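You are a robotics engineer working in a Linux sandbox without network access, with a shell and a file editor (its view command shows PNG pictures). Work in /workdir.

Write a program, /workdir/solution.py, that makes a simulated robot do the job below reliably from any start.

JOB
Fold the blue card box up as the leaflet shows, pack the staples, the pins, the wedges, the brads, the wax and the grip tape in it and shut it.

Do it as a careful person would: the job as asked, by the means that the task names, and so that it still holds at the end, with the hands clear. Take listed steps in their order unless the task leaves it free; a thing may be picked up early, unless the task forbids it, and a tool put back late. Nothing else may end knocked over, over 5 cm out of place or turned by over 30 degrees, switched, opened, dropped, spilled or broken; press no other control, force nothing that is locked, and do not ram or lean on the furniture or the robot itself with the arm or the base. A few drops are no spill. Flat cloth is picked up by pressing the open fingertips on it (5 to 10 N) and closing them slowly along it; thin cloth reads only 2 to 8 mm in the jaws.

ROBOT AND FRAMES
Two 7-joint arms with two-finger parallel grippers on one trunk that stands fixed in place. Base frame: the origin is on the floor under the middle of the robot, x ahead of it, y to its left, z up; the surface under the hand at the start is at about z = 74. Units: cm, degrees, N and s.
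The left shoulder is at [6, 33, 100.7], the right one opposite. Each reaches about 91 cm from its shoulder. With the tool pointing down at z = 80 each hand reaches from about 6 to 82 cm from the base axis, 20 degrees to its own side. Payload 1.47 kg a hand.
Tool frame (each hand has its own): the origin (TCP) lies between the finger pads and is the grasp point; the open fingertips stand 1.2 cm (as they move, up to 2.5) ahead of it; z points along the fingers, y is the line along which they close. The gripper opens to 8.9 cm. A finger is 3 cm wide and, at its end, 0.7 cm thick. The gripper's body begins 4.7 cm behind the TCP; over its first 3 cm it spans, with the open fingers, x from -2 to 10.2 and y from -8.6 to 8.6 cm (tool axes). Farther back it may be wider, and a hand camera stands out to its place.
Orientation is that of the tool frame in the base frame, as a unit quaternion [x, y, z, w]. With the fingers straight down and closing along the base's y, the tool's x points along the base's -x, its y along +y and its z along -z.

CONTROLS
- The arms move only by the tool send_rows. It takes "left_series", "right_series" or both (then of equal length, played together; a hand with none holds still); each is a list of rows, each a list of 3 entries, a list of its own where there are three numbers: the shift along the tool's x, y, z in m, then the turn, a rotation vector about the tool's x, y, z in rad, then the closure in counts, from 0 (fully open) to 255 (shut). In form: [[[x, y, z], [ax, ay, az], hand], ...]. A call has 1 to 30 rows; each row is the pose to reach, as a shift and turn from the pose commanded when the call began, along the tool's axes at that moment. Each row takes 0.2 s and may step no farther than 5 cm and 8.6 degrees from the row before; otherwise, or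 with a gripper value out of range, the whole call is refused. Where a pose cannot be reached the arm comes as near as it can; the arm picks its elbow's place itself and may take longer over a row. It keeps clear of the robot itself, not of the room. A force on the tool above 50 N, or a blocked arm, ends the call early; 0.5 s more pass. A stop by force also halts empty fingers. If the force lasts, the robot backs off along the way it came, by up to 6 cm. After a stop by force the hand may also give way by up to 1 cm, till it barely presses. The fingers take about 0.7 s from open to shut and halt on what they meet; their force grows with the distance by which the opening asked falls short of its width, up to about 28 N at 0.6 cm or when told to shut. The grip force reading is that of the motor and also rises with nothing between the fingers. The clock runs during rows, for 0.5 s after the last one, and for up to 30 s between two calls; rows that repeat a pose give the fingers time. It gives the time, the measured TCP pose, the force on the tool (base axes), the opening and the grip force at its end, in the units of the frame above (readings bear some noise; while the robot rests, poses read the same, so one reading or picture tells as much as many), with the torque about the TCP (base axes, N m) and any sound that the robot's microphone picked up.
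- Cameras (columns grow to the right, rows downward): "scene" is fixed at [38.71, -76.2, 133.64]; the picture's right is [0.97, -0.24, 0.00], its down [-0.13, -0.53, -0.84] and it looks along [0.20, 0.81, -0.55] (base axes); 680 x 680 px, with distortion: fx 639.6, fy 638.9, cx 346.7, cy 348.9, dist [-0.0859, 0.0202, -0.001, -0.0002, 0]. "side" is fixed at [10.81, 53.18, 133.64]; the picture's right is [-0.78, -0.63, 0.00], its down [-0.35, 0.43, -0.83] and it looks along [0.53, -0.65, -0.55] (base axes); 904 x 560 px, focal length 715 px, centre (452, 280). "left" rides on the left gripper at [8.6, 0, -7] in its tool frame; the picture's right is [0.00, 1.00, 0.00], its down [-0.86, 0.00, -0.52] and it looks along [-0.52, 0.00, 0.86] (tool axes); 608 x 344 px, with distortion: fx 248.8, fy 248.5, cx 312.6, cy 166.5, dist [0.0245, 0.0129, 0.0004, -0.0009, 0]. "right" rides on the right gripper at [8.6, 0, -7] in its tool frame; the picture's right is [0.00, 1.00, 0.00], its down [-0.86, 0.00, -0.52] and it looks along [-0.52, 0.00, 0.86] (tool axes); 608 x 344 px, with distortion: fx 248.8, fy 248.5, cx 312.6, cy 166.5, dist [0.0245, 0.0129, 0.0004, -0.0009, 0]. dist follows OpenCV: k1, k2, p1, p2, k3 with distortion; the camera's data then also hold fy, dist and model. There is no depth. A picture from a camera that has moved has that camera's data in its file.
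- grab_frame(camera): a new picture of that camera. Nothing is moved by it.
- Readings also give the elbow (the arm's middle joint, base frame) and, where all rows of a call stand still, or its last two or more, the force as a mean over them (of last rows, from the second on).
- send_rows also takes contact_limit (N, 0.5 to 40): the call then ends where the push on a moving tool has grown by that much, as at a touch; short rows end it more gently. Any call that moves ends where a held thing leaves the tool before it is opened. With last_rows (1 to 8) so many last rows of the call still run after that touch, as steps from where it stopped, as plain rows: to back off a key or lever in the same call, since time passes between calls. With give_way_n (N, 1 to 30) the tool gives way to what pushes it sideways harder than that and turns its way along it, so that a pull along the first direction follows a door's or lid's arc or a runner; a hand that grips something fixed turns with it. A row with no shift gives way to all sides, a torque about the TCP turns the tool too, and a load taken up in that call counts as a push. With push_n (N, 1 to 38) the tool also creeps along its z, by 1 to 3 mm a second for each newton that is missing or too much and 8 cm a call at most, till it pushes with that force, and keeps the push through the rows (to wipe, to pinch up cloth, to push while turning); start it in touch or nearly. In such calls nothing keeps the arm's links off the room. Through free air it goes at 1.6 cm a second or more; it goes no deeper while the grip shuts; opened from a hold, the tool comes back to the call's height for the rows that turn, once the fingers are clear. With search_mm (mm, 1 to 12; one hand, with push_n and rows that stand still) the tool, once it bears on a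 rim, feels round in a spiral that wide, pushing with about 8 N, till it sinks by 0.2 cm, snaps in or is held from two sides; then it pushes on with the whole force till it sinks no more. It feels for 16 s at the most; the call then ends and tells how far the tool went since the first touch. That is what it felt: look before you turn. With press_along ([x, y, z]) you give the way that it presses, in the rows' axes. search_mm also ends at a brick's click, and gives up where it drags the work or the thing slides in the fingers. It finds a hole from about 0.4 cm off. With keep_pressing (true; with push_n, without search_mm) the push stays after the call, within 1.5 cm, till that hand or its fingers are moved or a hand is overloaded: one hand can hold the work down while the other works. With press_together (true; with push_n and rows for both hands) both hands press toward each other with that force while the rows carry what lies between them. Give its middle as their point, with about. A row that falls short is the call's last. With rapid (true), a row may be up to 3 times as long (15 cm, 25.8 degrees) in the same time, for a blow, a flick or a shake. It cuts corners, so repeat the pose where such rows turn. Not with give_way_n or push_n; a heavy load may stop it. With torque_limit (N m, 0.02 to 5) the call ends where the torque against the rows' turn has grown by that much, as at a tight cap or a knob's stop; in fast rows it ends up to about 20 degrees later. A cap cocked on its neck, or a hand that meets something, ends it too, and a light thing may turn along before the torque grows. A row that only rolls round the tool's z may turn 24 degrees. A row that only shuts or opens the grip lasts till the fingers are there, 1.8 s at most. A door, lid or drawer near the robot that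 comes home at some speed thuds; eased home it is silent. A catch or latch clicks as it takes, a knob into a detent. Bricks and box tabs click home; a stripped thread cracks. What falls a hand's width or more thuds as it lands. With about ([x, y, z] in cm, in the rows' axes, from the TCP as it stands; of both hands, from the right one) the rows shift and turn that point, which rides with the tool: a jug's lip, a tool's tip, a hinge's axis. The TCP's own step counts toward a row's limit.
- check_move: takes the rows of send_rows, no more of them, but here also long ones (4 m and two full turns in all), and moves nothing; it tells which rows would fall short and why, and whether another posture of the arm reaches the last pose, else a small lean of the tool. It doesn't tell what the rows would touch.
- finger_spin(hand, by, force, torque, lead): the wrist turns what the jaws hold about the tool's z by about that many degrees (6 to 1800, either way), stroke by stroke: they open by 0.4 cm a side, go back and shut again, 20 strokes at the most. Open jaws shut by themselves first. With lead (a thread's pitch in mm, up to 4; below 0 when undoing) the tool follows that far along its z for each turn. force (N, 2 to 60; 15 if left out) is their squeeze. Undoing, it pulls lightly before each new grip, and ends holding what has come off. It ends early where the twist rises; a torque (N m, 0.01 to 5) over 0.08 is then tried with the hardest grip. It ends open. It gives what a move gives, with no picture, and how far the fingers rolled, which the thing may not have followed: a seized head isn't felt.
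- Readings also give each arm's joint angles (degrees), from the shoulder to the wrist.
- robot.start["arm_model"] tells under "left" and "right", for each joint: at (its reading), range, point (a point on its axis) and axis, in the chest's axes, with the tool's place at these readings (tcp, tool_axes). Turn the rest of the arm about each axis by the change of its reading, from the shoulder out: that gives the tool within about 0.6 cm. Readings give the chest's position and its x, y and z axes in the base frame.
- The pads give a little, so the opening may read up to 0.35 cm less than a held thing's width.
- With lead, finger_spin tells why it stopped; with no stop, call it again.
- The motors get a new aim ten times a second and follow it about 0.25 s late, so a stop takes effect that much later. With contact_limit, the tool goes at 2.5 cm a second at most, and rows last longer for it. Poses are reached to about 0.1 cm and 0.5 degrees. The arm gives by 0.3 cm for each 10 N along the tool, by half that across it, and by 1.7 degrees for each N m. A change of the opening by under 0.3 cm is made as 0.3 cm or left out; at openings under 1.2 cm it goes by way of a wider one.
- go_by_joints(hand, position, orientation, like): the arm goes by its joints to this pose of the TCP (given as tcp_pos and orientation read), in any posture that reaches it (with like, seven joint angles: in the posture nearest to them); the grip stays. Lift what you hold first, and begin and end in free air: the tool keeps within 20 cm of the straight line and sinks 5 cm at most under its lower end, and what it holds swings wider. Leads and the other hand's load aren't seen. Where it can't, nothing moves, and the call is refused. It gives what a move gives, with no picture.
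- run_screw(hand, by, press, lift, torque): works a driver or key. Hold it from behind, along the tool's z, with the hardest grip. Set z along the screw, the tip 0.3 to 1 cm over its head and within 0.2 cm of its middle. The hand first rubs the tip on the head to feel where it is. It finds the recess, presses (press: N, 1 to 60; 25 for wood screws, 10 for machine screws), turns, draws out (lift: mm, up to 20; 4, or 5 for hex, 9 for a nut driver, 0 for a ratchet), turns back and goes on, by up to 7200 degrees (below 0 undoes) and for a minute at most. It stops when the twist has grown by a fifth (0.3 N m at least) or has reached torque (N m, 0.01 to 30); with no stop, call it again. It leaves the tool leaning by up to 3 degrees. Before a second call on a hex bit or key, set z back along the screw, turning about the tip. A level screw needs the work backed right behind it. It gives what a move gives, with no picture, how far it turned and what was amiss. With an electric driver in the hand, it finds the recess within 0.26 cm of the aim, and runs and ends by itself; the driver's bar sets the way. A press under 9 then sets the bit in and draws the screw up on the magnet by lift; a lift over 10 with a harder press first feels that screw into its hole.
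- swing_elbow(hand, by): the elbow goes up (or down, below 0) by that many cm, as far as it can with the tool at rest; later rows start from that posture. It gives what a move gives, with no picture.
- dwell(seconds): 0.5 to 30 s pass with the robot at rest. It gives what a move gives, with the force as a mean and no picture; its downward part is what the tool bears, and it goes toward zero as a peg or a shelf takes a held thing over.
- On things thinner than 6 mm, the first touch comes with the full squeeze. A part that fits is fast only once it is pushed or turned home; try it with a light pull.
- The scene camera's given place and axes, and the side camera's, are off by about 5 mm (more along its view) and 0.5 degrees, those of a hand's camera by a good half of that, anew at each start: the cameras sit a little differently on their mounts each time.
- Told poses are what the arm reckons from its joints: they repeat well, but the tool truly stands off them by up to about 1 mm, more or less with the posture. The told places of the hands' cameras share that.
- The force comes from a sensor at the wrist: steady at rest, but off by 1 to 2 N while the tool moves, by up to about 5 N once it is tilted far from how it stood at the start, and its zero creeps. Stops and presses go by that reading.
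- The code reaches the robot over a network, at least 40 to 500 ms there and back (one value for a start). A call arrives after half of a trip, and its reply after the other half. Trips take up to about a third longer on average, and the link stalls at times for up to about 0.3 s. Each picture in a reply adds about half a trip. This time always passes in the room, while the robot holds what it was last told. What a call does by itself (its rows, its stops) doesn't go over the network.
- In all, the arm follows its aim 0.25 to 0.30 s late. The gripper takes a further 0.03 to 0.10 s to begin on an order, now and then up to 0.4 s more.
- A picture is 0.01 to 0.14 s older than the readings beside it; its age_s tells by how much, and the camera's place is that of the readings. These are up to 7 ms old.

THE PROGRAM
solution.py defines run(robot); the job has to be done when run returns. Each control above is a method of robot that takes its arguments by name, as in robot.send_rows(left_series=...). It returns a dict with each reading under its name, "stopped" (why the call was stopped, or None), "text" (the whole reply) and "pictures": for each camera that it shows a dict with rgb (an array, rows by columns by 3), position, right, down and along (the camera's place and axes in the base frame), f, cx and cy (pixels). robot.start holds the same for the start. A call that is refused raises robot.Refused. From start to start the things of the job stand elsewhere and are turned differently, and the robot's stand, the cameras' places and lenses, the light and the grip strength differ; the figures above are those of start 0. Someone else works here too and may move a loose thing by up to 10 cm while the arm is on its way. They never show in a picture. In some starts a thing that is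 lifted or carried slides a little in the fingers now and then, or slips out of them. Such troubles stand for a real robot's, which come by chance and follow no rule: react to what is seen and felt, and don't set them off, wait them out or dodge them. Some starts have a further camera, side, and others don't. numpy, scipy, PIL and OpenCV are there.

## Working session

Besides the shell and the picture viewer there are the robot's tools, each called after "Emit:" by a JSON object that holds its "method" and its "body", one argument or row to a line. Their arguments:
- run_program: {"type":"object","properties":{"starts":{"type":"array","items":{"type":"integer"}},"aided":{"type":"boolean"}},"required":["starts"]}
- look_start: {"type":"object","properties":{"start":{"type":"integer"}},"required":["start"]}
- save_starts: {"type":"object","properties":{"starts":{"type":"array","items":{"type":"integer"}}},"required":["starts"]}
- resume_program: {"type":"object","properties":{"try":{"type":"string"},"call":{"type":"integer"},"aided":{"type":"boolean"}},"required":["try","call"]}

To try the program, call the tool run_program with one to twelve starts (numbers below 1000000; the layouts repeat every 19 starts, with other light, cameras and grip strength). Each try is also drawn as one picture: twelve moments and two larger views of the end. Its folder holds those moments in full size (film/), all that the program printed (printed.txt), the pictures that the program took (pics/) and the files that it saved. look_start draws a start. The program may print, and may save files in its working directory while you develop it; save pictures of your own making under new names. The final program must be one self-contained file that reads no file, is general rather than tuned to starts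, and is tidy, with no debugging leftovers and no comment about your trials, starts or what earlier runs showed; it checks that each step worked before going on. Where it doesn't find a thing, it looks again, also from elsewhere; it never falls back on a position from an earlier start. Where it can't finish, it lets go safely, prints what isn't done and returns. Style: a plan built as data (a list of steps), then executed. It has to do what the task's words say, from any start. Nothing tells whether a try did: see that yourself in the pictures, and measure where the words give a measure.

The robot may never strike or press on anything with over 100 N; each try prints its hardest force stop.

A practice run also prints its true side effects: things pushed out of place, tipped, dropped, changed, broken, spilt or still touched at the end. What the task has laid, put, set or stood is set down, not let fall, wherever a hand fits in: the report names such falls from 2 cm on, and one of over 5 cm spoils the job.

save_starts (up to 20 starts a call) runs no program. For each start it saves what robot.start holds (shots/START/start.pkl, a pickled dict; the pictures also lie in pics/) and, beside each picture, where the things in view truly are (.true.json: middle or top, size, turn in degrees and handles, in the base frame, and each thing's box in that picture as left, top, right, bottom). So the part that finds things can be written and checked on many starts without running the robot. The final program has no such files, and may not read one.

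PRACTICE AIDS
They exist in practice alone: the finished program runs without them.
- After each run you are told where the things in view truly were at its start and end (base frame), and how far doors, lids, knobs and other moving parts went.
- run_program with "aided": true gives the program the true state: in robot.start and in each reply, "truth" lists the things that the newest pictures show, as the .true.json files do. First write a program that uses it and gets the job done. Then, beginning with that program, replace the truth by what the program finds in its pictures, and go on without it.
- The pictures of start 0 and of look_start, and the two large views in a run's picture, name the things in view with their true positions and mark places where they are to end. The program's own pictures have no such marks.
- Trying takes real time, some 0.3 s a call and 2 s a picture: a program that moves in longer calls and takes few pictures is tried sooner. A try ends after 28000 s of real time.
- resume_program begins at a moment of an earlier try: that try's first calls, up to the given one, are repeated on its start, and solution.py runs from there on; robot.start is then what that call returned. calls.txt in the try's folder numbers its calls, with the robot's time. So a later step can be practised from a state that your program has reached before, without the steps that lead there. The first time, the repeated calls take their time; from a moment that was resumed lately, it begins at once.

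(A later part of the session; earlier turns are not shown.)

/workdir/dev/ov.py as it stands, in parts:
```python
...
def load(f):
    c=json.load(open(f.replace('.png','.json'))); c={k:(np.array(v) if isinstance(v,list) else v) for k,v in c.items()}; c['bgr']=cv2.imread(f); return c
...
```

View /tmp/m.png

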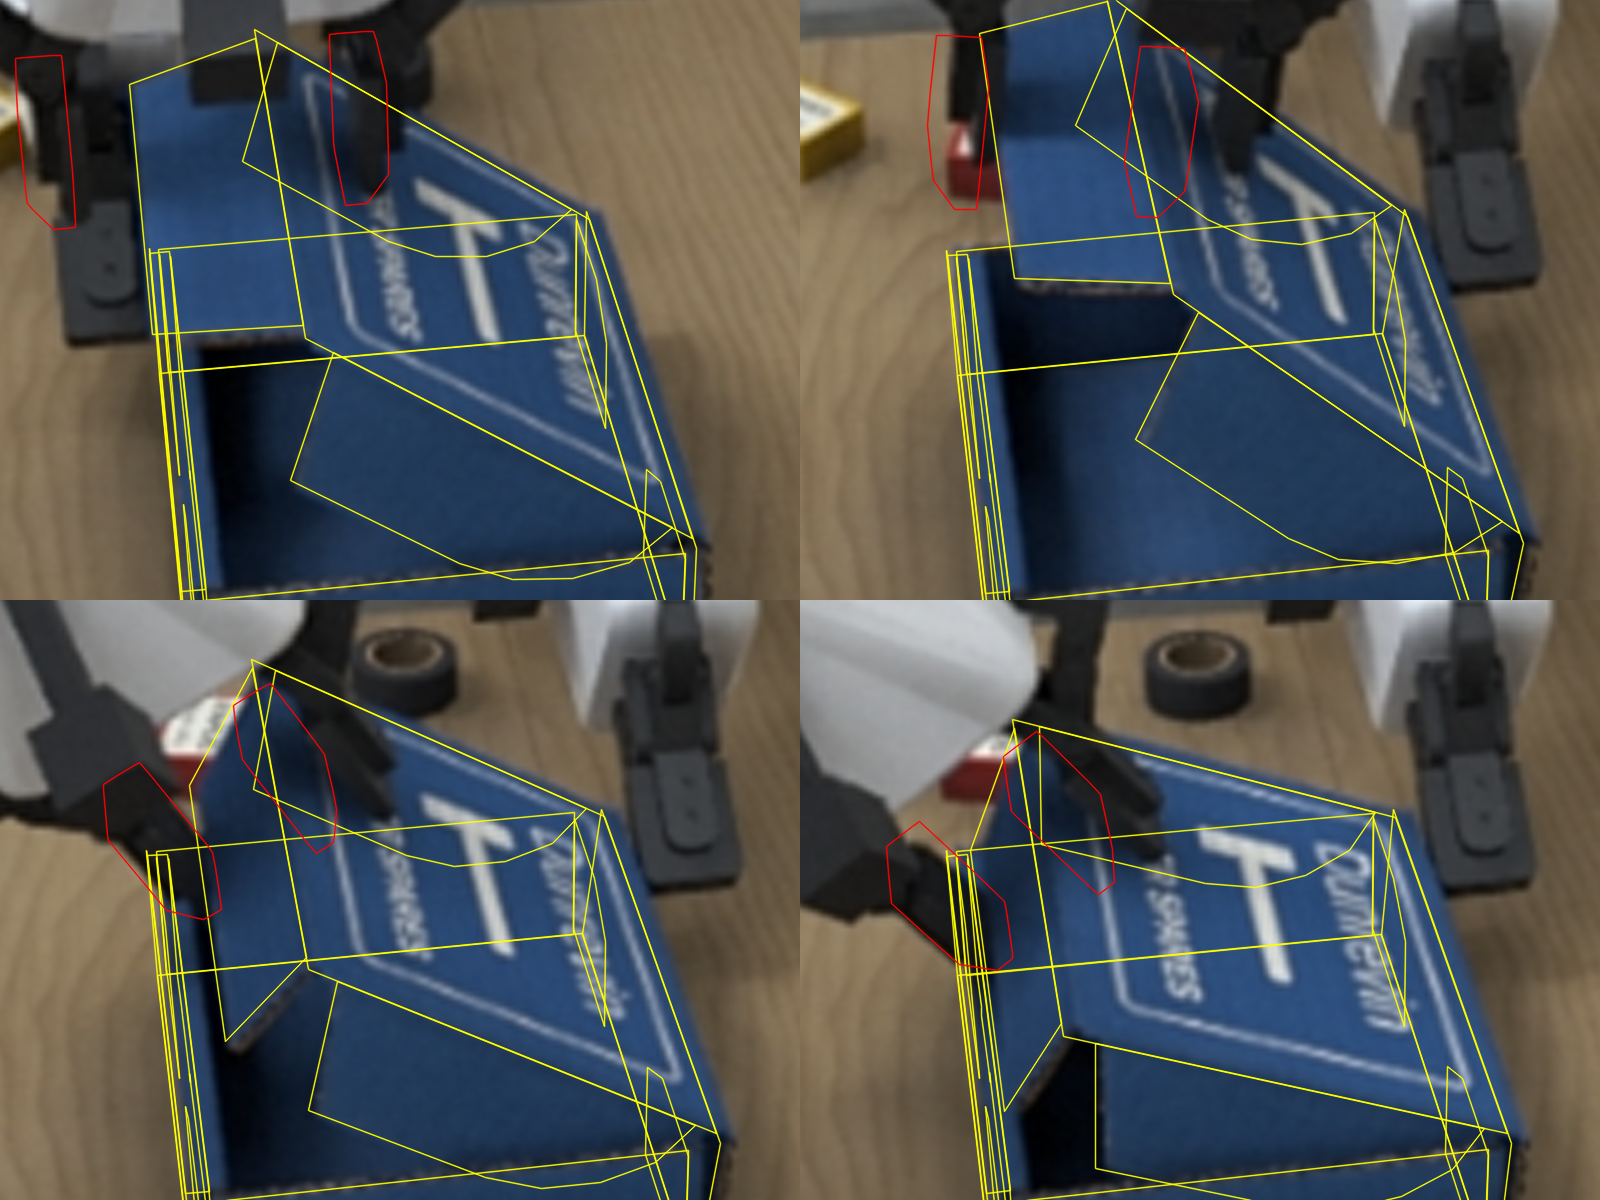

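```bash
cd /workdir/dev; grep -n "41[2-7]\." ../runs/029_start17/calls.txt; python3 - <<'E'
import json,glob,numpy as np
N=['staples','pins','wedges','brads','wax','grip tape']
for k in range(19):
    T={}
    for f in glob.glob(f'/workdir/shots/{k}/pics/*.true.json'):
        t=json.load(open(f))
        for x in (t if isinstance(t,list) else t['things']): T[x['name']]=x
    b=T['blue card box']
    print(k,b['centre'][:2],round(b['yaw']+90),' '.join(f"{n[:3]}({T[n]['centre'][0]:.0f},{T[n]['centre'][1]:.0f}|{np.hypot(T[n]['centre'][0]-6,abs(T[n]['centre'][1])-33):.0f})" if n in T else n[:3]+'?' for n in N))
E
```

```text
198:198 412.0 s send_rows
199:199 412.2 s grab_frame
200:200 412.5 s grab_frame
201:201 414.5 s send_rows
202:202 416.0 s send_rows
203:203 416.1 s grab_frame
0 [51.8, -9.8] 8 sta(46,17|44) pin(56,-28|50) wed(55,11|53) bra(68,-28|62) wax(36,8|39) gri(69,14|66)
1 [48.7, 5.0] 1 sta(45,25|40) pin(68,-22|64) wed(74,20|70) bra(51,-25|46) wax(44,-15|42) gri(60,26|55)
2 [50.2, -0.8] -3 sta(45,25|40) pin(38,-17|36) wed(45,18|42) bra(40,-29|35) wax(73,-19|69) gri(62,20|58)
3 [45.9, -11.1] -33 sta(32,6|37) pin(35,-33|29) wed(54,9|54) bra(63,-39|57) wax(32,-41|27) gri(47,12|46)
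4 [41.7, 2.9] 16 sta(35,26|30) pin(52,-26|47) wed(46,25|41) bra(38,-19|35) wax(48,-18|44) gri(57,25|52)
5 [47.3, -11.2] 12 sta(62,15|59) pin(44,-28|38) wed(39,14|38) bra(63,-35|57) wax(66,-26|60) gri(32,7|37)
6 [42.4, -0.8] 20 sta(42,22|38) pin(44,-20|40) wed(33,21|30) bra(64,-19|60) wax(38,-27|32) gri(49,26|44)
7 [40.9, -9.5] -4 sta(35,12|36) pin(31,-25|26) wed(60,12|58) bra(52,-30|46) wax(39,-32|33) gri(49,10|49)
8 [40.8, 3.9] -14 sta(54,21|49) pin(62,-16|59) wed(30,26|25) bra(45,-25|40) wax(51,-17|47) gri(42,21|38)
9 [41.1, 3.9] 11 sta(42,22|37) pin(72,-20|67) wed(57,28|52) bra(45,-17|42) wax(34,-16|33) gri(32,23|28)
10 [48.3, 9.0] 22 sta(30,21|27) pin(36,-21|32) wed(40,30|34) bra(53,-20|49) wax(62,-5|63) gri(33,30|27)
11 [42.3, 1.9] 32 sta(41,21|37) pin(36,-26|31) wed(58,28|52) bra(37,-18|35) wax(57,-19|53) gri(40,30|34)
12 [48.8, -10.3] -1 sta(51,7|52) pin(53,-32|47) wed(71,6|70) bra(54,-40|49) wax(45,-37|39) gri(40,12|40)
13 [53.6, -9.6] 2 sta(38,11|39) pin(61,-42|56) wed(36,2|43) bra(62,-34|56) wax(53,-38|47) gri(54,12|52)
14 [50.2, -0.8] 26 sta(55,21|50) pin(52,-23|47) wed(44,16|42) bra(40,-18|37) wax(44,-34|38) gri(45,23|40)
15 [40.5, -7.7] 23 sta(44,12|43) pin(30,-38|25) wed(54,17|51) bra(60,-25|54) wax(41,-30|35) gri(32,16|31)
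16 [47.9, -5.6] -14 sta(39,13|39) pin(36,-36|31) wed(63,16|60) bra(44,-26|39) wax(30,6|37) gri(32,18|30)
17 [43.6, 0.2] 2 sta(39,22|35) pin(71,-17|67) wed(32,24|27) bra(56,-19|52) wax(48,-22|43) gri(47,26|41)
18 [35.9, 5.8] 9 sta(65,28|59) pin(25,-12|28) wed(45,32|39) bra(38,-12|38) wax(52,-9|51) gri(26,34|20)
```

```bash
cd /workdir/dev; ls; cat mk; cat lib0.py kin.py vis0.py
```

```text
e1.py
e10.py
e11.py
e12.py
e2.py
e3.py
e4.py
e5.py
e6.py
e7.py
e8.py
e9.py
geo.py
kin.py
lab.py
lib0.py
mk
ov.py
prim.py
sheet.py
vis0.py
cat /workdir/dev/{lib0,kin,vis0,lab,prim}.py /workdir/dev/$1 > /workdir/solution.py
import numpy as np, cv2, math, pickle, time
from scipy.spatial.transform import Rotation as Rot, Slerp

def unit(v):
    v=np.asarray(v,float); return v/np.linalg.norm(v)
def rot(axis,deg):
    return Rot.from_rotvec(unit(axis)*math.radians(deg)).as_matrix()
X,Y,Z=np.eye(3)
DOWN=np.diag([-1.,1.,-1.])
def frame(z,y):
    z=unit(z); y=np.asarray(y,float); y=unit(y-z*(y@z))
    return np.column_stack([np.cross(y,z),y,z])

class Rig:
    def __init__(s,robot):
        s.robot=robot; s.last=robot.start; s.cmd={}; s.grip={'left':0,'right':0}
        for h in('left','right'):
            s.cmd[h]=s.pose(h)
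        s.n=0
    def pose(s,h):
        return np.array(s.last[h+'_tcp_pos'],float),Rot.from_quat(s.last[h+'_orientation']).as_matrix()
    def force(s,h): return np.array(s.last[h+'_contact_force'])
    def play(s,paths,**kw):
        """paths: hand -> list of (p,R,grip), all the same length"""
        n=len(next(iter(paths.values())))
        for k in range(0,n,30):
            args={}
            for h,path in paths.items():
                p0,R0=s.cmd[h]
                args[h+'_series']=[[ (R0.T@(p-p0)/100).tolist(), Rot.from_matrix(R0.T@R).as_rotvec().tolist(), int(round(g))] for p,R,g in path[k:k+30]]
            s.last=s.robot.send_rows(**args,**kw); s.n+=1
            for h,path in paths.items():
                p,R,g=path[k:k+30][-1]
                s.cmd[h]=(p,R); s.grip[h]=g
            if s.last['stopped']:
                for h in paths: s.cmd[h]=s.pose(h)
                break
        return s.last
    def move(s,step=3.0,turn=7.0,hold=0,kw={},**goals):
        n=1
        for h,g in goals.items():
            p0,R0=s.cmd[h]
            n=max(n,int(np.ceil(np.linalg.norm(np.array(g[0])-p0)/step)),int(np.ceil(np.degrees(Rot.from_matrix(R0.T@g[1]).magnitude())/turn)))
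        paths={}
        for h,g in goals.items():
            p0,R0=s.cmd[h]; v=Rot.from_matrix(R0.T@g[1]).as_rotvec(); gr=g[2] if len(g)>2 else s.grip[h]
            paths[h]=[(p0+(np.array(g[0])-p0)*t,R0@Rot.from_rotvec(v*t).as_matrix(),gr) for t in list(np.arange(1,n+1)/n)+[1]*hold]
        return s.play(paths,**kw)
    def snap(s,cam,name):
        r=s.robot.grab_frame(camera=cam); p=r['pictures'][cam]
        pickle.dump(p,open(f'{name}.pkl','wb'))
        cv2.imwrite(f'{name}.png',p['rgb'][:,:,::-1])
        return r
CAM_P=np.array([8.6,0,-7.]); CAM_R=np.column_stack([[0,1,0],unit([-.8556,0,-.5176]),unit([-.5176,0,.8556])])
def cam_pose(pos,along,right):
    a=unit(along); r=np.asarray(right,float); r=unit(r-a*(r@a)); C=np.column_stack([r,np.cross(a,r),a])
    R=C@CAM_R.T
    return np.array(pos)-R@CAM_P,R
def gbj(g,hand,p,R,like=None):
    kw={} if like is None else {'like':list(map(float,like))}
    r=g.robot.go_by_joints(hand=hand,position=list(map(float,p)),orientation=Rot.from_matrix(R).as_quat().tolist(),**kw); g.last=r; g.cmd[hand]=(np.array(p,float),R); return r
def tiplen(w): return 1.2-4.204+math.sqrt(5.5**2-(w/2-0.9)**2)
def counts(w): return int(round(np.interp(w,[0,0.6,1.2,1.87,2.6,3.69,4.68,5.8,6.81,7.88,8.89],[255,238,220,200,180,150,120,90,60,30,0])))
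def truth(g,cams=('scene',),tag='',show=None):
    T={}
    for c in cams:
        r=g.robot.grab_frame(camera=c)
        for t in r['truth']: T[t['name'].replace('blue card box ','')]=t
    print(tag,'t=%.0f'%g.last['time'],{n:t['now'] for n,t in T.items() if 'now' in t and (abs(t['now'])>0.5)},[T[n][k] for n in ['blue card box'] if n in T for k in('centre','yaw','tilt')])
    return T
def rep(g,h,tag=''):
    r=g.last; print('  ',tag,h,r[h+'_tcp_pos'],'F',r[h+'_contact_force'],'w',r[h+'_gripper_width'],r['stopped'] or '',[ (k,v) for k,v in r.items() if 'reach' in k or 'sound' in k or 'hear' in k])
np.set_printoptions(suppress=True,precision=2,linewidth=200)
class Lab(Rig):
    def box(s,c,yaw): s.c=np.array(c,float); s.Rb=rot(Z,yaw); s.off={'left':np.zeros(3),'right':np.zeros(3)}
    def P(s,h,pos,R=DOWN,w=0,side=0,x=0):
        """pose with the pad's inner tip edge of finger `side` (0: middle) at pos (box frame)"""
        R=s.Rb@R; s.off[h]=np.array([x,side*w/2,tiplen(w)])
        return (s.c+s.Rb@np.array(pos,float)-R@s.off[h],R,counts(w))
    def go(s,step=3.0,turn=7.0,hold=0,kw={},**goals):
        return s.move(step,turn,hold,kw,**{h:s.P(h,*a) for h,a in goals.items()})
    def rp(s,h,tag=''):
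        p,R=s.pose(h); t=s.Rb.T@(p+R@s.off[h]-s.c); p,R=s.cmd[h]; tc=s.Rb.T@(p+R@s.off[h]-s.c)
        ex=[(k,v) for k,v in s.last.items() if 'reach' in k or 'sound' in k or 'hear' in k or 'micro' in k]
        print(tag,h[0],'tip',t.round(2),'cmd',tc.round(2),'F',(s.Rb.T@s.last.get(h+'_mean force',s.force(h))).round(1),'w',s.last[h+'_gripper_width'],(s.last['stopped'] or '')[:60],ex or '')
class Arm:
    """Kinematics of one arm in the base frame."""
    def __init__(s, start, hand):
        m = start['arm_model'][hand]
        chest, axes = np.array(start['chest position']), np.array(start['chest axes']).T
        s.at = np.radians(m['at']); s.range = np.radians(m['range'])
        s.point = chest + np.array(m['point']) @ axes.T
        s.axis = np.array([unit(axes @ a) for a in m['axis']])
        s.tcp = chest + axes @ m['tcp']
        s.tool = Rot.from_matrix(axes @ np.array(m['tool_axes']).T).as_matrix()
        s.K = np.array([np.cross(np.eye(3), a) for a in s.axis])
        s.K2 = s.K @ s.K
    def fk(s, q):
        d = q - s.at
        T = np.eye(3) + np.sin(d)[:, None, None] * s.K + (1 - np.cos(d))[:, None, None] * s.K2
        R, t = np.eye(3), np.zeros(3)
        pts, axs = np.empty((7, 3)), np.empty((7, 3))
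        for i in range(7):
            pts[i] = R @ s.point[i] + t; axs[i] = R @ s.axis[i]
            R = R @ T[i]; t = pts[i] - R @ s.point[i]
        return R @ s.tcp + t, R @ s.tool, pts, axs
    def ik(s, p, R, q, iters=40, margin=0.03):
        q = q.copy()
        for _ in range(iters):
            pc, Rc, pts, axs = s.fk(q)
            e = np.r_[p - pc, 30 * Rot.from_matrix(R @ Rc.T).as_rotvec()]
            err = np.linalg.norm(e)
            if err < 0.02: break
            J = np.vstack([np.cross(axs, pc - pts).T, 30 * axs.T])
            free = np.ones(7)
            for _ in range(2):
                Jf = J * free
                dq = Jf.T @ np.linalg.solve(Jf @ Jf.T + 2.0 * np.eye(6), e)
                hit = ((q + dq < s.range[:, 0] + margin) | (q + dq > s.range[:, 1] - margin)) & (free > 0)
                if not hit.any(): break
                free[hit] = 0
            q = np.clip(q + dq * min(1, 0.3 / (np.abs(dq).max() + 1e-9)), s.range[:, 0] + margin, s.range[:, 1] - margin)
        return q, err
def project(cam, P):
    d = np.asarray(P, float) - cam['position']
    z = d @ cam['along']
    x, y = d @ cam['right'] / z, d @ cam['down'] / z
    k1, k2, p1, p2, k3 = cam.get('dist', np.zeros(5))
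    r2 = x * x + y * y
    g = 1 + r2 * (k1 + r2 * (k2 + r2 * k3))
    xd = x * g + 2 * p1 * x * y + p2 * (r2 + 2 * x * x)
    yd = y * g + p1 * (r2 + 2 * y * y) + 2 * p2 * x * y
    uv = np.stack([cam['f'] * xd + cam['cx'], cam.get('fy', cam['f']) * yd + cam['cy']], -1)
    uv[(z <= 0.1) | (r2 > 3)] = -1000
    return uv
```

```bash
cd /workdir/dev; cat lab.py prim.py e12.py
```

```text
import glob, os
HAND={1:'left',-1:'right'}
class Lab2(Lab):
    """keeps commanded state across resume"""
    def __init__(s,robot,frm=None):
        Lab.__init__(s,robot); s.log={}; s.off={'left':np.zeros(3),'right':np.zeros(3)}; s.k=0
        if frm:
            L=pickle.load(open(f'/workdir/runs/{frm}/state.pkl','rb'))
            t=min(L,key=lambda t:abs(t-robot.start['time'])); print('resumed',t,robot.start['time'])
            s.cmd,s.grip,s.c,s.Rb,s.off=L[t]; s.log={k:v for k,v in L.items() if k<=t}
    def save(s):
        s.log[s.last['time']]=(dict(s.cmd),dict(s.grip),s.c,s.Rb,dict(s.off)); pickle.dump(s.log,open('state.pkl','wb'))
    def play(s,paths,**kw):
        r=Lab.play(s,paths,**kw)
        ex=[(k,v) for k,v in r.items() if 'out of reach' in k or not (k.startswith(('left','right','chest')) or k in('time','text','stopped','pictures','truth'))]
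        ex+=[l for l in r['text'].split('\n') if 'click' in l or 'thud' in l]
        if ex or r['stopped']: print('   !!',r['time'],ex,r['stopped'])
        for h in paths:
            if any(k.startswith(h+' hand out of') for k in r): s.cmd[h]=s.pose(h)
        goal={h:(*s.cmd[h],s.grip[h]) for h in s.cmd}; goal.update({h:p[-1] for h,p in paths.items()})
        if r['stopped'] and 'measured one' in r['stopped']:
            for h in s.cmd: s.cmd[h]=s.pose(h)
        s.save()
        if r['stopped'] and 'left the tool' in r['stopped']: return s.move(step=1,**goal)
        return r
    def seq(s,step=1.0,turn=6.0,hold=0,kw={},**keys):
        """keys: hand -> list of (pos,R,w,side[,x]) in the box frame; the finger point is interpolated"""
        paths={}
        for h,ks in keys.items():
            path=[]; p0,R0=s.cmd[h]; w0=float(np.interp(-s.grip[h],[-255,-238,-220,-200,-180,-150,-120,-90,-60,-30,0],[0,0.6,1.2,1.87,2.6,3.69,4.68,5.8,6.81,7.88,8.89]))
            for k in ks:
                pos,R,w,side=k[:4]; x=k[4] if len(k)>4 else 0
                a=s.Rb.T@(p0+R0@[x,side*w0/2,tiplen(w0)]-s.c); Ra=s.Rb.T@R0; rv=Rot.from_matrix(Ra.T@R).as_rotvec()
                p1=s.P(h,pos,R,w,side,x)[0]
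                n=max(1,int(np.ceil(max(np.linalg.norm(np.array(pos)-a),np.linalg.norm(p1-p0))/step)),int(np.ceil(np.degrees(np.linalg.norm(rv))/turn)))
                for t in np.arange(1,n+1)/n:
                    path.append(s.P(h,a+(np.array(pos)-a)*t,Ra@Rot.from_rotvec(rv*t).as_matrix(),w0+(w-w0)*t,side,x))
                p0,R0=path[-1][:2]; w0=w
            paths[h]=path
        n=max(map(len,paths.values()))+hold
        return s.play({h:p+[p[-1]]*(n-len(p)) for h,p in paths.items()},**kw)
    def jump(s,h,pos,R,like,w=0,side=0):
        p,R,_=s.P(h,pos,R,w,side); gbj(s,h,p,R,like); s.save()
    def look(s,tag='',cams=('scene',),rebox=False):
        T={}
        for c in cams:
            r=s.robot.grab_frame(camera=c); s.k+=1
            im=r['pictures'][c]; P=s.c+[0,0,8]
            uv=project(im,P[None])[0]; sc=im['f']/np.linalg.norm(P-im['position'])*21
            if c in('left','right'): out=cv2.resize(im['rgb'][:,:,::-1],(480,272)); out=np.vstack([out,np.zeros((88,480,3),np.uint8)])
            else:
                M=np.array([[240/sc,0,240-uv[0]*240/sc],[0,240/sc,190-uv[1]*240/sc]]); out=cv2.warpAffine(im['rgb'][:,:,::-1],M,(480,360),flags=cv2.INTER_CUBIC)
            cv2.putText(out,f'{s.k} {tag}',(4,16),0,0.55,(0,255,255),2); cv2.imwrite('v%03d.png'%s.k,out)
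            for t in r.get('truth',[]): T[t['name'].replace('blue card box ','')]=t
        b=T.get('blue card box'); d=''
        if b:
            d=(s.Rb.T@(np.array(b['centre'])-s.c))[:2].round(1),round(b['yaw']+90-math.degrees(math.atan2(s.Rb[1,0],s.Rb[0,0]))),b['tilt']
            if rebox: s.c=np.array(b['centre'][:2]+[74.0]); s.Rb=rot(Z,b['yaw']+90)
        sh=lambda n:''.join(w[0] for w in n.split())
        print(f'[{s.k}] {tag} t={s.last["time"]:.0f}',' '.join(f'{sh(n)}={t["now"]:.0f}' for n,t in sorted(T.items()) if 'now' in t and abs(t['now'])>0.5 and not (abs(t['now']-90)<2.5 and sh(n) in('fw','iw','wt','lfe','rfe','ls','rs','lbe','rbe'))),d)
        return T
FAR=rot(Z,180)@DOWN
def lean(R,du=0,dv=0):
    """top of the hand leans toward +u / +v by these degrees"""
    return rot(Y,du)@rot(X,-dv)@R
def fold_side(g,s,wait=15):
    h,o=HAND[s],HAND[-s]; f=s   # FAR: tool y = -v ; outer finger is side -s
    f=-s; W=5.0
    T=lean(FAR,dv=6*s); H=lean(FAR,dv=-40*s); T2=lean(FAR,dv=30*s)
    g.seq(step=3,**{h:[([0,14.3*s,8],T,W,f),([0,14.3*s,1.2],T,W,f)],o:[([0,-1*s,8],H,0,0),([0,0.5*s,1.5],H,0,0)]})
    g.seq(step=0.3,hold=1,**{o:[([0,0.5*s,-0.6],H,0,0)],h:[([0,14.3*s,-0.1],T,W,f)]}); g.rp(o)
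    g.seq(step=0.3,hold=2,**{h:[([0,12.6*s,-0.1],T,W,f)]}); g.rp(h)
    def arc(a,r): a=math.radians(a); return ([0,s*(8.65+r*math.cos(a)),0.05+r*math.sin(a)],T,W,f)
    g.seq(hold=1,**{h:[arc(a,3.95) for a in np.linspace(0,45,10)]}); g.rp(h)
    def face(a,r=3.5): a=math.radians(a); return ([0,s*(8.65+r*math.cos(a)+0.15*math.sin(a)),0.15+r*math.sin(a)-0.15*math.cos(a)],T2,W,f)
    g.seq(step=0.6,**{h:[arc(40,5.0),arc(25,5.5),([0,14.0*s,0.45],T2,W,f),([0,12.6*s,0.7],T2,W,f),([0,11.3*s,1.6],T2,W,f)]+[face(a) for a in (50,60,70,80,90,100,110,120,130,135)]},hold=2); g.rp(h)
    g.robot.dwell(seconds=wait)
    g.seq(step=1,**{h:[face(a) for a in (120,100,80,60)]+[([0,13*s,4],T2,W,f),([0,13*s,8],T2,W,f)]})
    g.seq(step=1,**{o:[([0,0.5*s,2],H,0,0),([0,-2*s,8],H,0,0)]})
SIDE={1:rot(Z,-90)@DOWN,-1:rot(Z,90)@DOWN}
def fold_ear(g,s,e,deg=152,wait=1):
    """e=-1 front, +1 back"""
    h=HAND[s]; f=s; T=FAR; w=1.1; gap=(5.85 if e<0 else 5.45)*math.sin(math.radians(deg))+0.3
    def at(u,v,out,w=w): return ([e*u,s*v,w],T,out-v,f)
    g.seq(step=3,**{h:[at(12.4,11.5,13,10),at(12.4,11.5,13)]})
    g.seq(step=0.6,**{h:[at(12.4,9.9,11.5),at(11.9,7.5,11),at(10.3,5.9,10.5),at(8.1,4.8,10.5),at(6.5,4.7,10.3),at(5,4.7,9.2),at(2.2,4.9,8.9)]},hold=1); g.rp(h); g.look('ear pushed')
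    g.seq(step=0.5,hold=3,**{h:[at(2.2,8.85-gap,8.85)]}); g.rp(h); g.look('ear pinched')
    g.robot.dwell(seconds=wait)
    g.seq(step=0.7,**{h:[at(3,4.5,10),at(4.5,2,10),at(4.5,2,10,3)]}); g.seq(step=2,**{h:[at(4.5,2,10,11)]})
def hold_base(g,o,u,v,R,force=22,W=6):
    g.seq(step=3,**{o:[([u,v,10],R,W,0),([u,v,1.5],R,W,0)]})
    g.seq(step=0.3,hold=1,**{o:[([u,v,0.3-force/17],R,W,0)]}); g.rp(o)
def let_go(g,o,dv=0):
    p,R=g.cmd[o]; g.move(step=1,**{o:(p+[0,0,2],R)}); g.move(**{o:(p+[0,0,10],R)})
def track(g,o,c0):
    p,_=g.pose(o); d=p-g.cmd[o][0]; d[2]=0; print('   holder moved',g.Rb.T@d); g.c=c0+d
def fold_front(g,s):
    h=HAND[s]; o=HAND[-s]; S=SIDE[s]; L=lambda a:lean(S,du=-a); B=s; F=-s
    p,_=g.pose(o); c0=g.c-(p-g.cmd[o][0])*[1,1,0]
    g.seq(step=3,**{h:[([-12,4*s,12],FAR,5,0),([-18,0,10],L(6),5,F),([-18,0,1.2],L(6),5,F)]})
    g.seq(step=0.3,hold=1,**{h:[([-18,0,-0.1],L(6),5,F)]})
    g.seq(step=0.3,hold=2,**{h:[([-16.3,0,-0.1],L(6),5,F)]}); g.rp(h)
    def arc(a,r,l=6): a=math.radians(a); return ([-11.75-r*math.cos(a),0,0.05+r*math.sin(a)],L(l),5,F)
    g.seq(hold=1,**{h:[arc(a,4.55+0.25*a/75) for a in np.linspace(0,75,16)]}); g.rp(h); g.look('lifted')
    def at(u,w,l=35,W=5,f=F): return ([u,0,w],L(l),W,f)
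    g.seq(step=0.6,**{h:[arc(62,5.2),arc(45,5.6),arc(28,6.2),at(-17.8,0.5)]}); g.look('curled'); track(g,o,c0)
    def face(a,r=3.6): a=math.radians(a); return at(-6.9-r*math.cos(a)-.15*math.sin(a),0.15+r*math.sin(a)-.15*math.cos(a))
    g.seq(step=0.5,**{h:[at(-14,0.5),at(-12.3,0.5),at(-11.5,0.9),face(25,4.2),face(40,3.8),face(55)]+[face(a) for a in (65,75,85,95)]},hold=1); g.rp(h); g.look('90')
    g.seq(**{h:[face(70),face(45),at(-12,2.5),at(-15,4),at(-15,10,35,4,B),at(-15,6.9,45,4,B)]}); g.look('rest'); track(g,o,c0)
def roll(g,s):
    h=HAND[s]; o=HAND[-s]; S=SIDE[s]; L=lambda a:lean(S,du=-a); B=s; F=-s
    def at(u,w,l=35,W=5,f=F): return ([u,0,w],L(l),W,f)
    g.seq(hold=1,step=0.5,**{h:[at(u,w,45,4,B) for u,w in((-15,6.9),(-12.5,6.9),(-10.3,8),(-8.0,8.5),(-5.9,8.3))]}); g.rp(h); g.look('up')
    g.seq(hold=1,step=0.4,**{h:[at(-4.6,6.9,40,3.9,B)]}); g.rp(h); g.look('e30')
    g.seq(hold=1,step=0.4,**{h:[at(-4.2,5.4,27,3.7,B)]}); g.rp(h); g.look('e0')
    g.seq(hold=1,step=0.4,**{h:[at(-4.2,4.0,12,3.1,B)]}); g.rp(h); g.look('e-30')
    g.seq(hold=1,step=0.4,**{h:[at(-4.7,2.4,0,2.4,B)]}); g.rp(h); g.look('e-60')
    g.seq(hold=1,step=0.3,**{h:[at(-5.6,1.7,0,1.5,B)]}); g.rp(h); g.look('e-80')
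    g.seq(hold=4,step=0.5,**{h:[([-6.6,0,1.6],L(0),0,0)]}); g.rp(h); g.look('pinched')
    g.seq(hold=2,step=0.2,**{h:[([-6.6,0,0.4],L(0),0,0)]}); g.rp(h); g.look('pushed'); print(g.last['text'][-400:])
    g.seq(hold=2,step=0.5,**{h:[([-6.6,0,1.6],L(0),4,0)]}); g.look('opened')
    g.seq(step=2,**{h:[([-6.6,0,12],L(0),4,0)]})
def pinch_front(g,s,v=3.5,w=1.5):
    h=HAND[s]; S=SIDE[s]
    g.seq(step=3,**{h:[([-6.6,v*s,10],S,4,0),([-6.6,v*s,w],S,4,0)]})
    g.seq(hold=4,**{h:[([-6.6,v*s,w],S,0,0)]}); g.rp(h)
def release_front(g,s,v=3.5,w=1.5):
    h=HAND[s]; S=SIDE[s]
    g.seq(hold=3,**{h:[([-6.6,v*s,w],S,4,0)]}); g.seq(step=3,**{h:[([-6.6,v*s,12],S,4,0)]})
def cs(a): a=math.radians(a); return math.cos(a),math.sin(a)
def on_lid(A,a,v,n,T=0):
    """point a along the straight back wall+lid (from the lid crease), n behind it; A = its angle to the table, T = tray tilt"""
    c,s_=cs(T); hu,hw=-7.05+13.95*c-.15*s_,13.95*s_+.15*c; c,s_=cs(A)
    return [hu+(a+4.8)*c+n*s_,v,hw+(a+4.8)*s_-n*c]
def tilt_key(o,T,v=3.5):
    c,s_=cs(T); return ([-7.05+.45*c-1.5*s_,v*o,.45*s_+1.5*c],lean(SIDE[o],du=-T),0,0)
def raise_lid(g,s,a=6.5,b=2.0,T=18):
    h,o=HAND[s],HAND[-s]; L=lambda l:lean(SIDE[s],dv=l*s); v=(8.15+b)*s; B=s
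    p=on_lid(T,a,v,3.3,T)
    g.seq(step=3,**{o:[tilt_key(-s,t) for t in np.linspace(0,T,7)],h:[([p[0],17*s,14],L(40),7,B,-1.5)]})
    g.seq(step=1,hold=1,**{h:[([p[0],14.5*s,p[2]],L(40),7,B,-1.5),(p,L(40),7,B,-1.5)]}); g.look('under')
    ts=np.linspace(0,1,12)
    g.seq(step=3,hold=1,**{o:[tilt_key(-s,T*(1-t)) for t in ts],h:[(on_lid(T+(50-T)*t,a,v,2.5-1.3*t,T*(1-t)),L(40+10*t),7,B,-1.5) for t in ts]}); g.rp(h); g.rp(o); g.look('50')
    g.seq(hold=1,**{h:[(on_lid(A,a,v,1.2-(A-50)/40),L(50),7-(A-50)/10,B,-1.5) for A in np.linspace(50,91,9)]}); g.rp(h); g.look('90')
    g.seq(hold=1,**{h:[([7.0,9.5*s,14.5],L(40),3,B,-1.5),([7.0,7.5*s,17],L(30),3,B,-1.5),([7.0,4.8*s,16.4],L(30),3,B,0)]}); g.rp(h)
    g.seq(hold=4,step=0.4,**{h:[([6.9,4.8*s,16.4],L(30),0,B,0)]}); g.rp(h); g.look('clamp')
def clamp_lid(g,s):
    h=HAND[s]; R=lean(SIDE[s],dv=30*s)
    g.seq(step=2,**{h:[([6.9,9*s,23.5],R,4,0),([6.9,4.8*s,16.4],R,4,0)]})
    g.seq(hold=4,**{h:[([6.9,4.8*s,16.4],R,0,0)]}); g.rp(h)
def unclamp_lid(g,s):
    h=HAND[s]; R=lean(SIDE[s],dv=30*s)
    g.seq(hold=3,**{h:[([6.9,4.8*s,16.4],R,4,0)]}); g.seq(step=2,**{h:[([6.9,9*s,23.5],R,4,0),([6.9,15*s,22],R,4,0)]})
def fold_wing(g,s,a=7.5,b=3.0,deg=162,wait=1):
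    h=HAND[s]; F=-s; R=lean(SIDE[s],dv=60*s); w=4.95+a
    def arc(p):
        c,s_=cs(p); n=.15+.7*abs(c)+0.7; r=b+np.interp(p,[80,110],[0,.5]); n-=1.4
        n=.15+.7*abs(c)-0.6
        return ([6.9-r*s_+n*c,(8.15+r*c+n*s_)*s,w],R,0,0,-1.5)
    at=lambda u,v,W,dw=0:([u,v*s,w+dw],R,W,F,-1.5)
    g.seq(step=3,**{h:[at(4,16,0,5),at(10,15,0),at(10,8.15+b,0)]})
    for lo,hi in((0,45),(45,90),(90,135)):
        g.seq(hold=1,**{h:[arc(p) for p in np.linspace(lo,hi,6)]}); g.rp(h); g.look('w%d'%hi)
    g.seq(**{h:[arc(p) for p in (110,90,70)]+[at(4,11.5,0),at(4.1,11.5,3.6)]},hold=2); g.look('first')
    g.seq(hold=1,step=0.5,**{h:[at(4.1,7.5,3.6),at(4.2,6.5,3.1),at(4.4,4.3,2.7)]}); g.rp(h); g.look('w135')
    gap=3.85*math.sin(math.radians(deg))+.3
    g.seq(hold=3,step=0.4,**{h:[at(7.05-gap,4.3,gap)]}); g.rp(h); g.look('pinched')
    g.robot.dwell(seconds=wait)
    g.seq(hold=1,step=0.6,**{h:[at(3.5,4.3,4),at(1.5,5.5,6.5)]})
    g.seq(step=2,**{h:[at(1.5,14,6.5,4)]}); g.look('opened')
def fold_tuck(g,s,deg=105):
    h=HAND[s]; R=lean(SIDE[s],dv=30*s); B=s
    def at(A,t,W=0,side=0,d=1.5):
        Rt=rot(Y,90-A-t); return (np.array(on_lid(A,12.75,0,0))+Rt@[0,3.5*s,d],Rt@R,W,side)
    g.seq(step=0.5,hold=1,**{h:[([7.0,4.8*s,16.4],R,1.8,B),at(90,0,1.8,B)]})
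    g.seq(step=0.4,hold=4,**{h:[at(90,0)]}); g.rp(h); g.look('tuck held')
    g.seq(hold=1,**{h:[at(90-38*t,deg*t) for t in np.linspace(0,1,16)]}); g.rp(h); g.look('tuck folded')
    g.seq(hold=1,**{h:[at(52,t) for t in np.linspace(deg,60,6)]}); g.rp(h)
    g.seq(hold=3,**{h:[at(52,60,4)]}); g.seq(**{h:[at(52,60,4,0,7)]}); g.look('tuck free')

def lidpt(th,x,y):
    """th: forward lean of the lid; x along it from its hinge, y toward the inside"""
    c,s_=cs(th); return np.array([6.9-x*s_-y*c,4.95+x*c-y*s_])
def shut(g,s,v=2.0,aK=10.3):
    """hand s works the lid"""
    h,o=HAND[s],HAND[-s]; S=SIDE[s]; B=s; v=-s*v; RA=lean(FAR,dv=-55*s); va=-6*s
    g.seq(step=3,**{o:[([-10,va-6*s,12],RA,0,0),([-10,va,3.5],RA,0,0)],h:[([20,v,22],S,7.5,B)]})
    g.seq(step=0.5,**{o:[([-8.6,va,3.5],RA,0,0)]}); g.rp(o)
    def corner(A): p=on_lid(A,12.75,v,0); return ([p[0]+.15,v,p[2]-(12.75-aK)],S,7.5,B)
    g.seq(step=1.5,hold=1,**{h:[corner(40)]}); g.look('around')
    g.seq(hold=1,**{h:[corner(A) for A in np.linspace(40,90,11)]}); g.rp(h); g.look('up')
    def sweep(th,W=7.5): p=lidpt(th,aK,-.15); return ([p[0],v,p[1]],S,W,B)
    g.seq(hold=1,**{h:[sweep(t) for t in np.linspace(0,30,7)]}); g.rp(h); g.rp(o); g.look('30')
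    g.seq(hold=1,**{h:[sweep(t) for t in np.linspace(30,55,6)]}); g.rp(h); g.look('55')
    g.seq(step=3,**{o:[([-10,va,3.5],RA,0,0),([-10,-13*s,6],RA,0,0),([10.5,-13*s,6],RA,0,0),([10.5,va,3.5],RA,0,0)]})
    g.seq(step=0.5,**{o:[([8.75,va,3.5],RA,0,0)]}); g.rp(o)
    def cage(th,phi,d=2.4,n=.15):
        c,s_=cs(phi); K=lidpt(th,aK,-.15); F=lidpt(th,12.75+d*c+n*s_,d*s_-n*c); D=K-F
        return ([K[0],v,K[1]],lean(S,du=-math.degrees(math.atan2(D[1],D[0]))),np.linalg.norm(D),B)
    g.seq(hold=1,step=0.5,**{h:[cage(57,45)]}); g.look('over')
    g.seq(hold=1,step=0.5,**{h:[cage(57+.2*(p-45),p) for p in np.linspace(45,102,9)]}); g.rp(h); g.rp(o); g.look('in')
    g.seq(hold=1,step=0.3,**{h:[cage(t,100) for t in (71,74,77)]}); g.rp(h); g.look('entered')
    k=cage(77,100); g.seq(hold=1,step=0.5,**{h:[(k[0],lean(S,du=-5),5.5,B)]}); g.rp(h); g.look('F off')
    g.seq(hold=1,step=0.3,**{h:[(sweep(t)[0],lean(S,du=-5),5.5,B) for t in (80,84,87)]}); g.rp(h); g.look('down')
    g.seq(step=1,**{h:[([-3.4,v,8],S,5.5,B),([-4,0,8],S,0,0)]},hold=2); g.look('free')
    for w in (5.2,4.9,4.6): g.seq(hold=1,step=0.3,**{h:[([-4,0,w],S,0,0)]}); g.rp(h); g.look('press')
    g.seq(step=2,**{h:[([-4,0,14],S,0,0)],o:[([11,va,3.5],RA,0,0),([11,-14*s,12],RA,0,0)]}); g.look('shut')
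    g.robot.dwell(seconds=10); g.look('later',('scene','side'))
def run(robot):
    g=Lab2(robot,'025_start17'); g.cmd['right']=g.pose('right')
    g.look('',rebox=True)
    p,R=g.cmd['right']; g.move(hold=3,right=(p,R,counts(3)))
    g.seq(right=[([-6.6,-3.5,1.5],SIDE[-1],3,0)]); g.seq(hold=4,right=[([-6.6,-3.5,1.5],SIDE[-1],0,0)]); g.rp('right')
    raise_lid(g,1); release_front(g,-1); fold_wing(g,-1)
    clamp_lid(g,-1); unclamp_lid(g,1); fold_wing(g,1)
    g.seq(step=3,left=[([-6.6,8,16],SIDE[1],4,0)]); pinch_front(g,1); fold_tuck(g,-1); g.look('rest',('side',))
    release_front(g,1); g.look('free',rebox=True); shut(g,-1)
```

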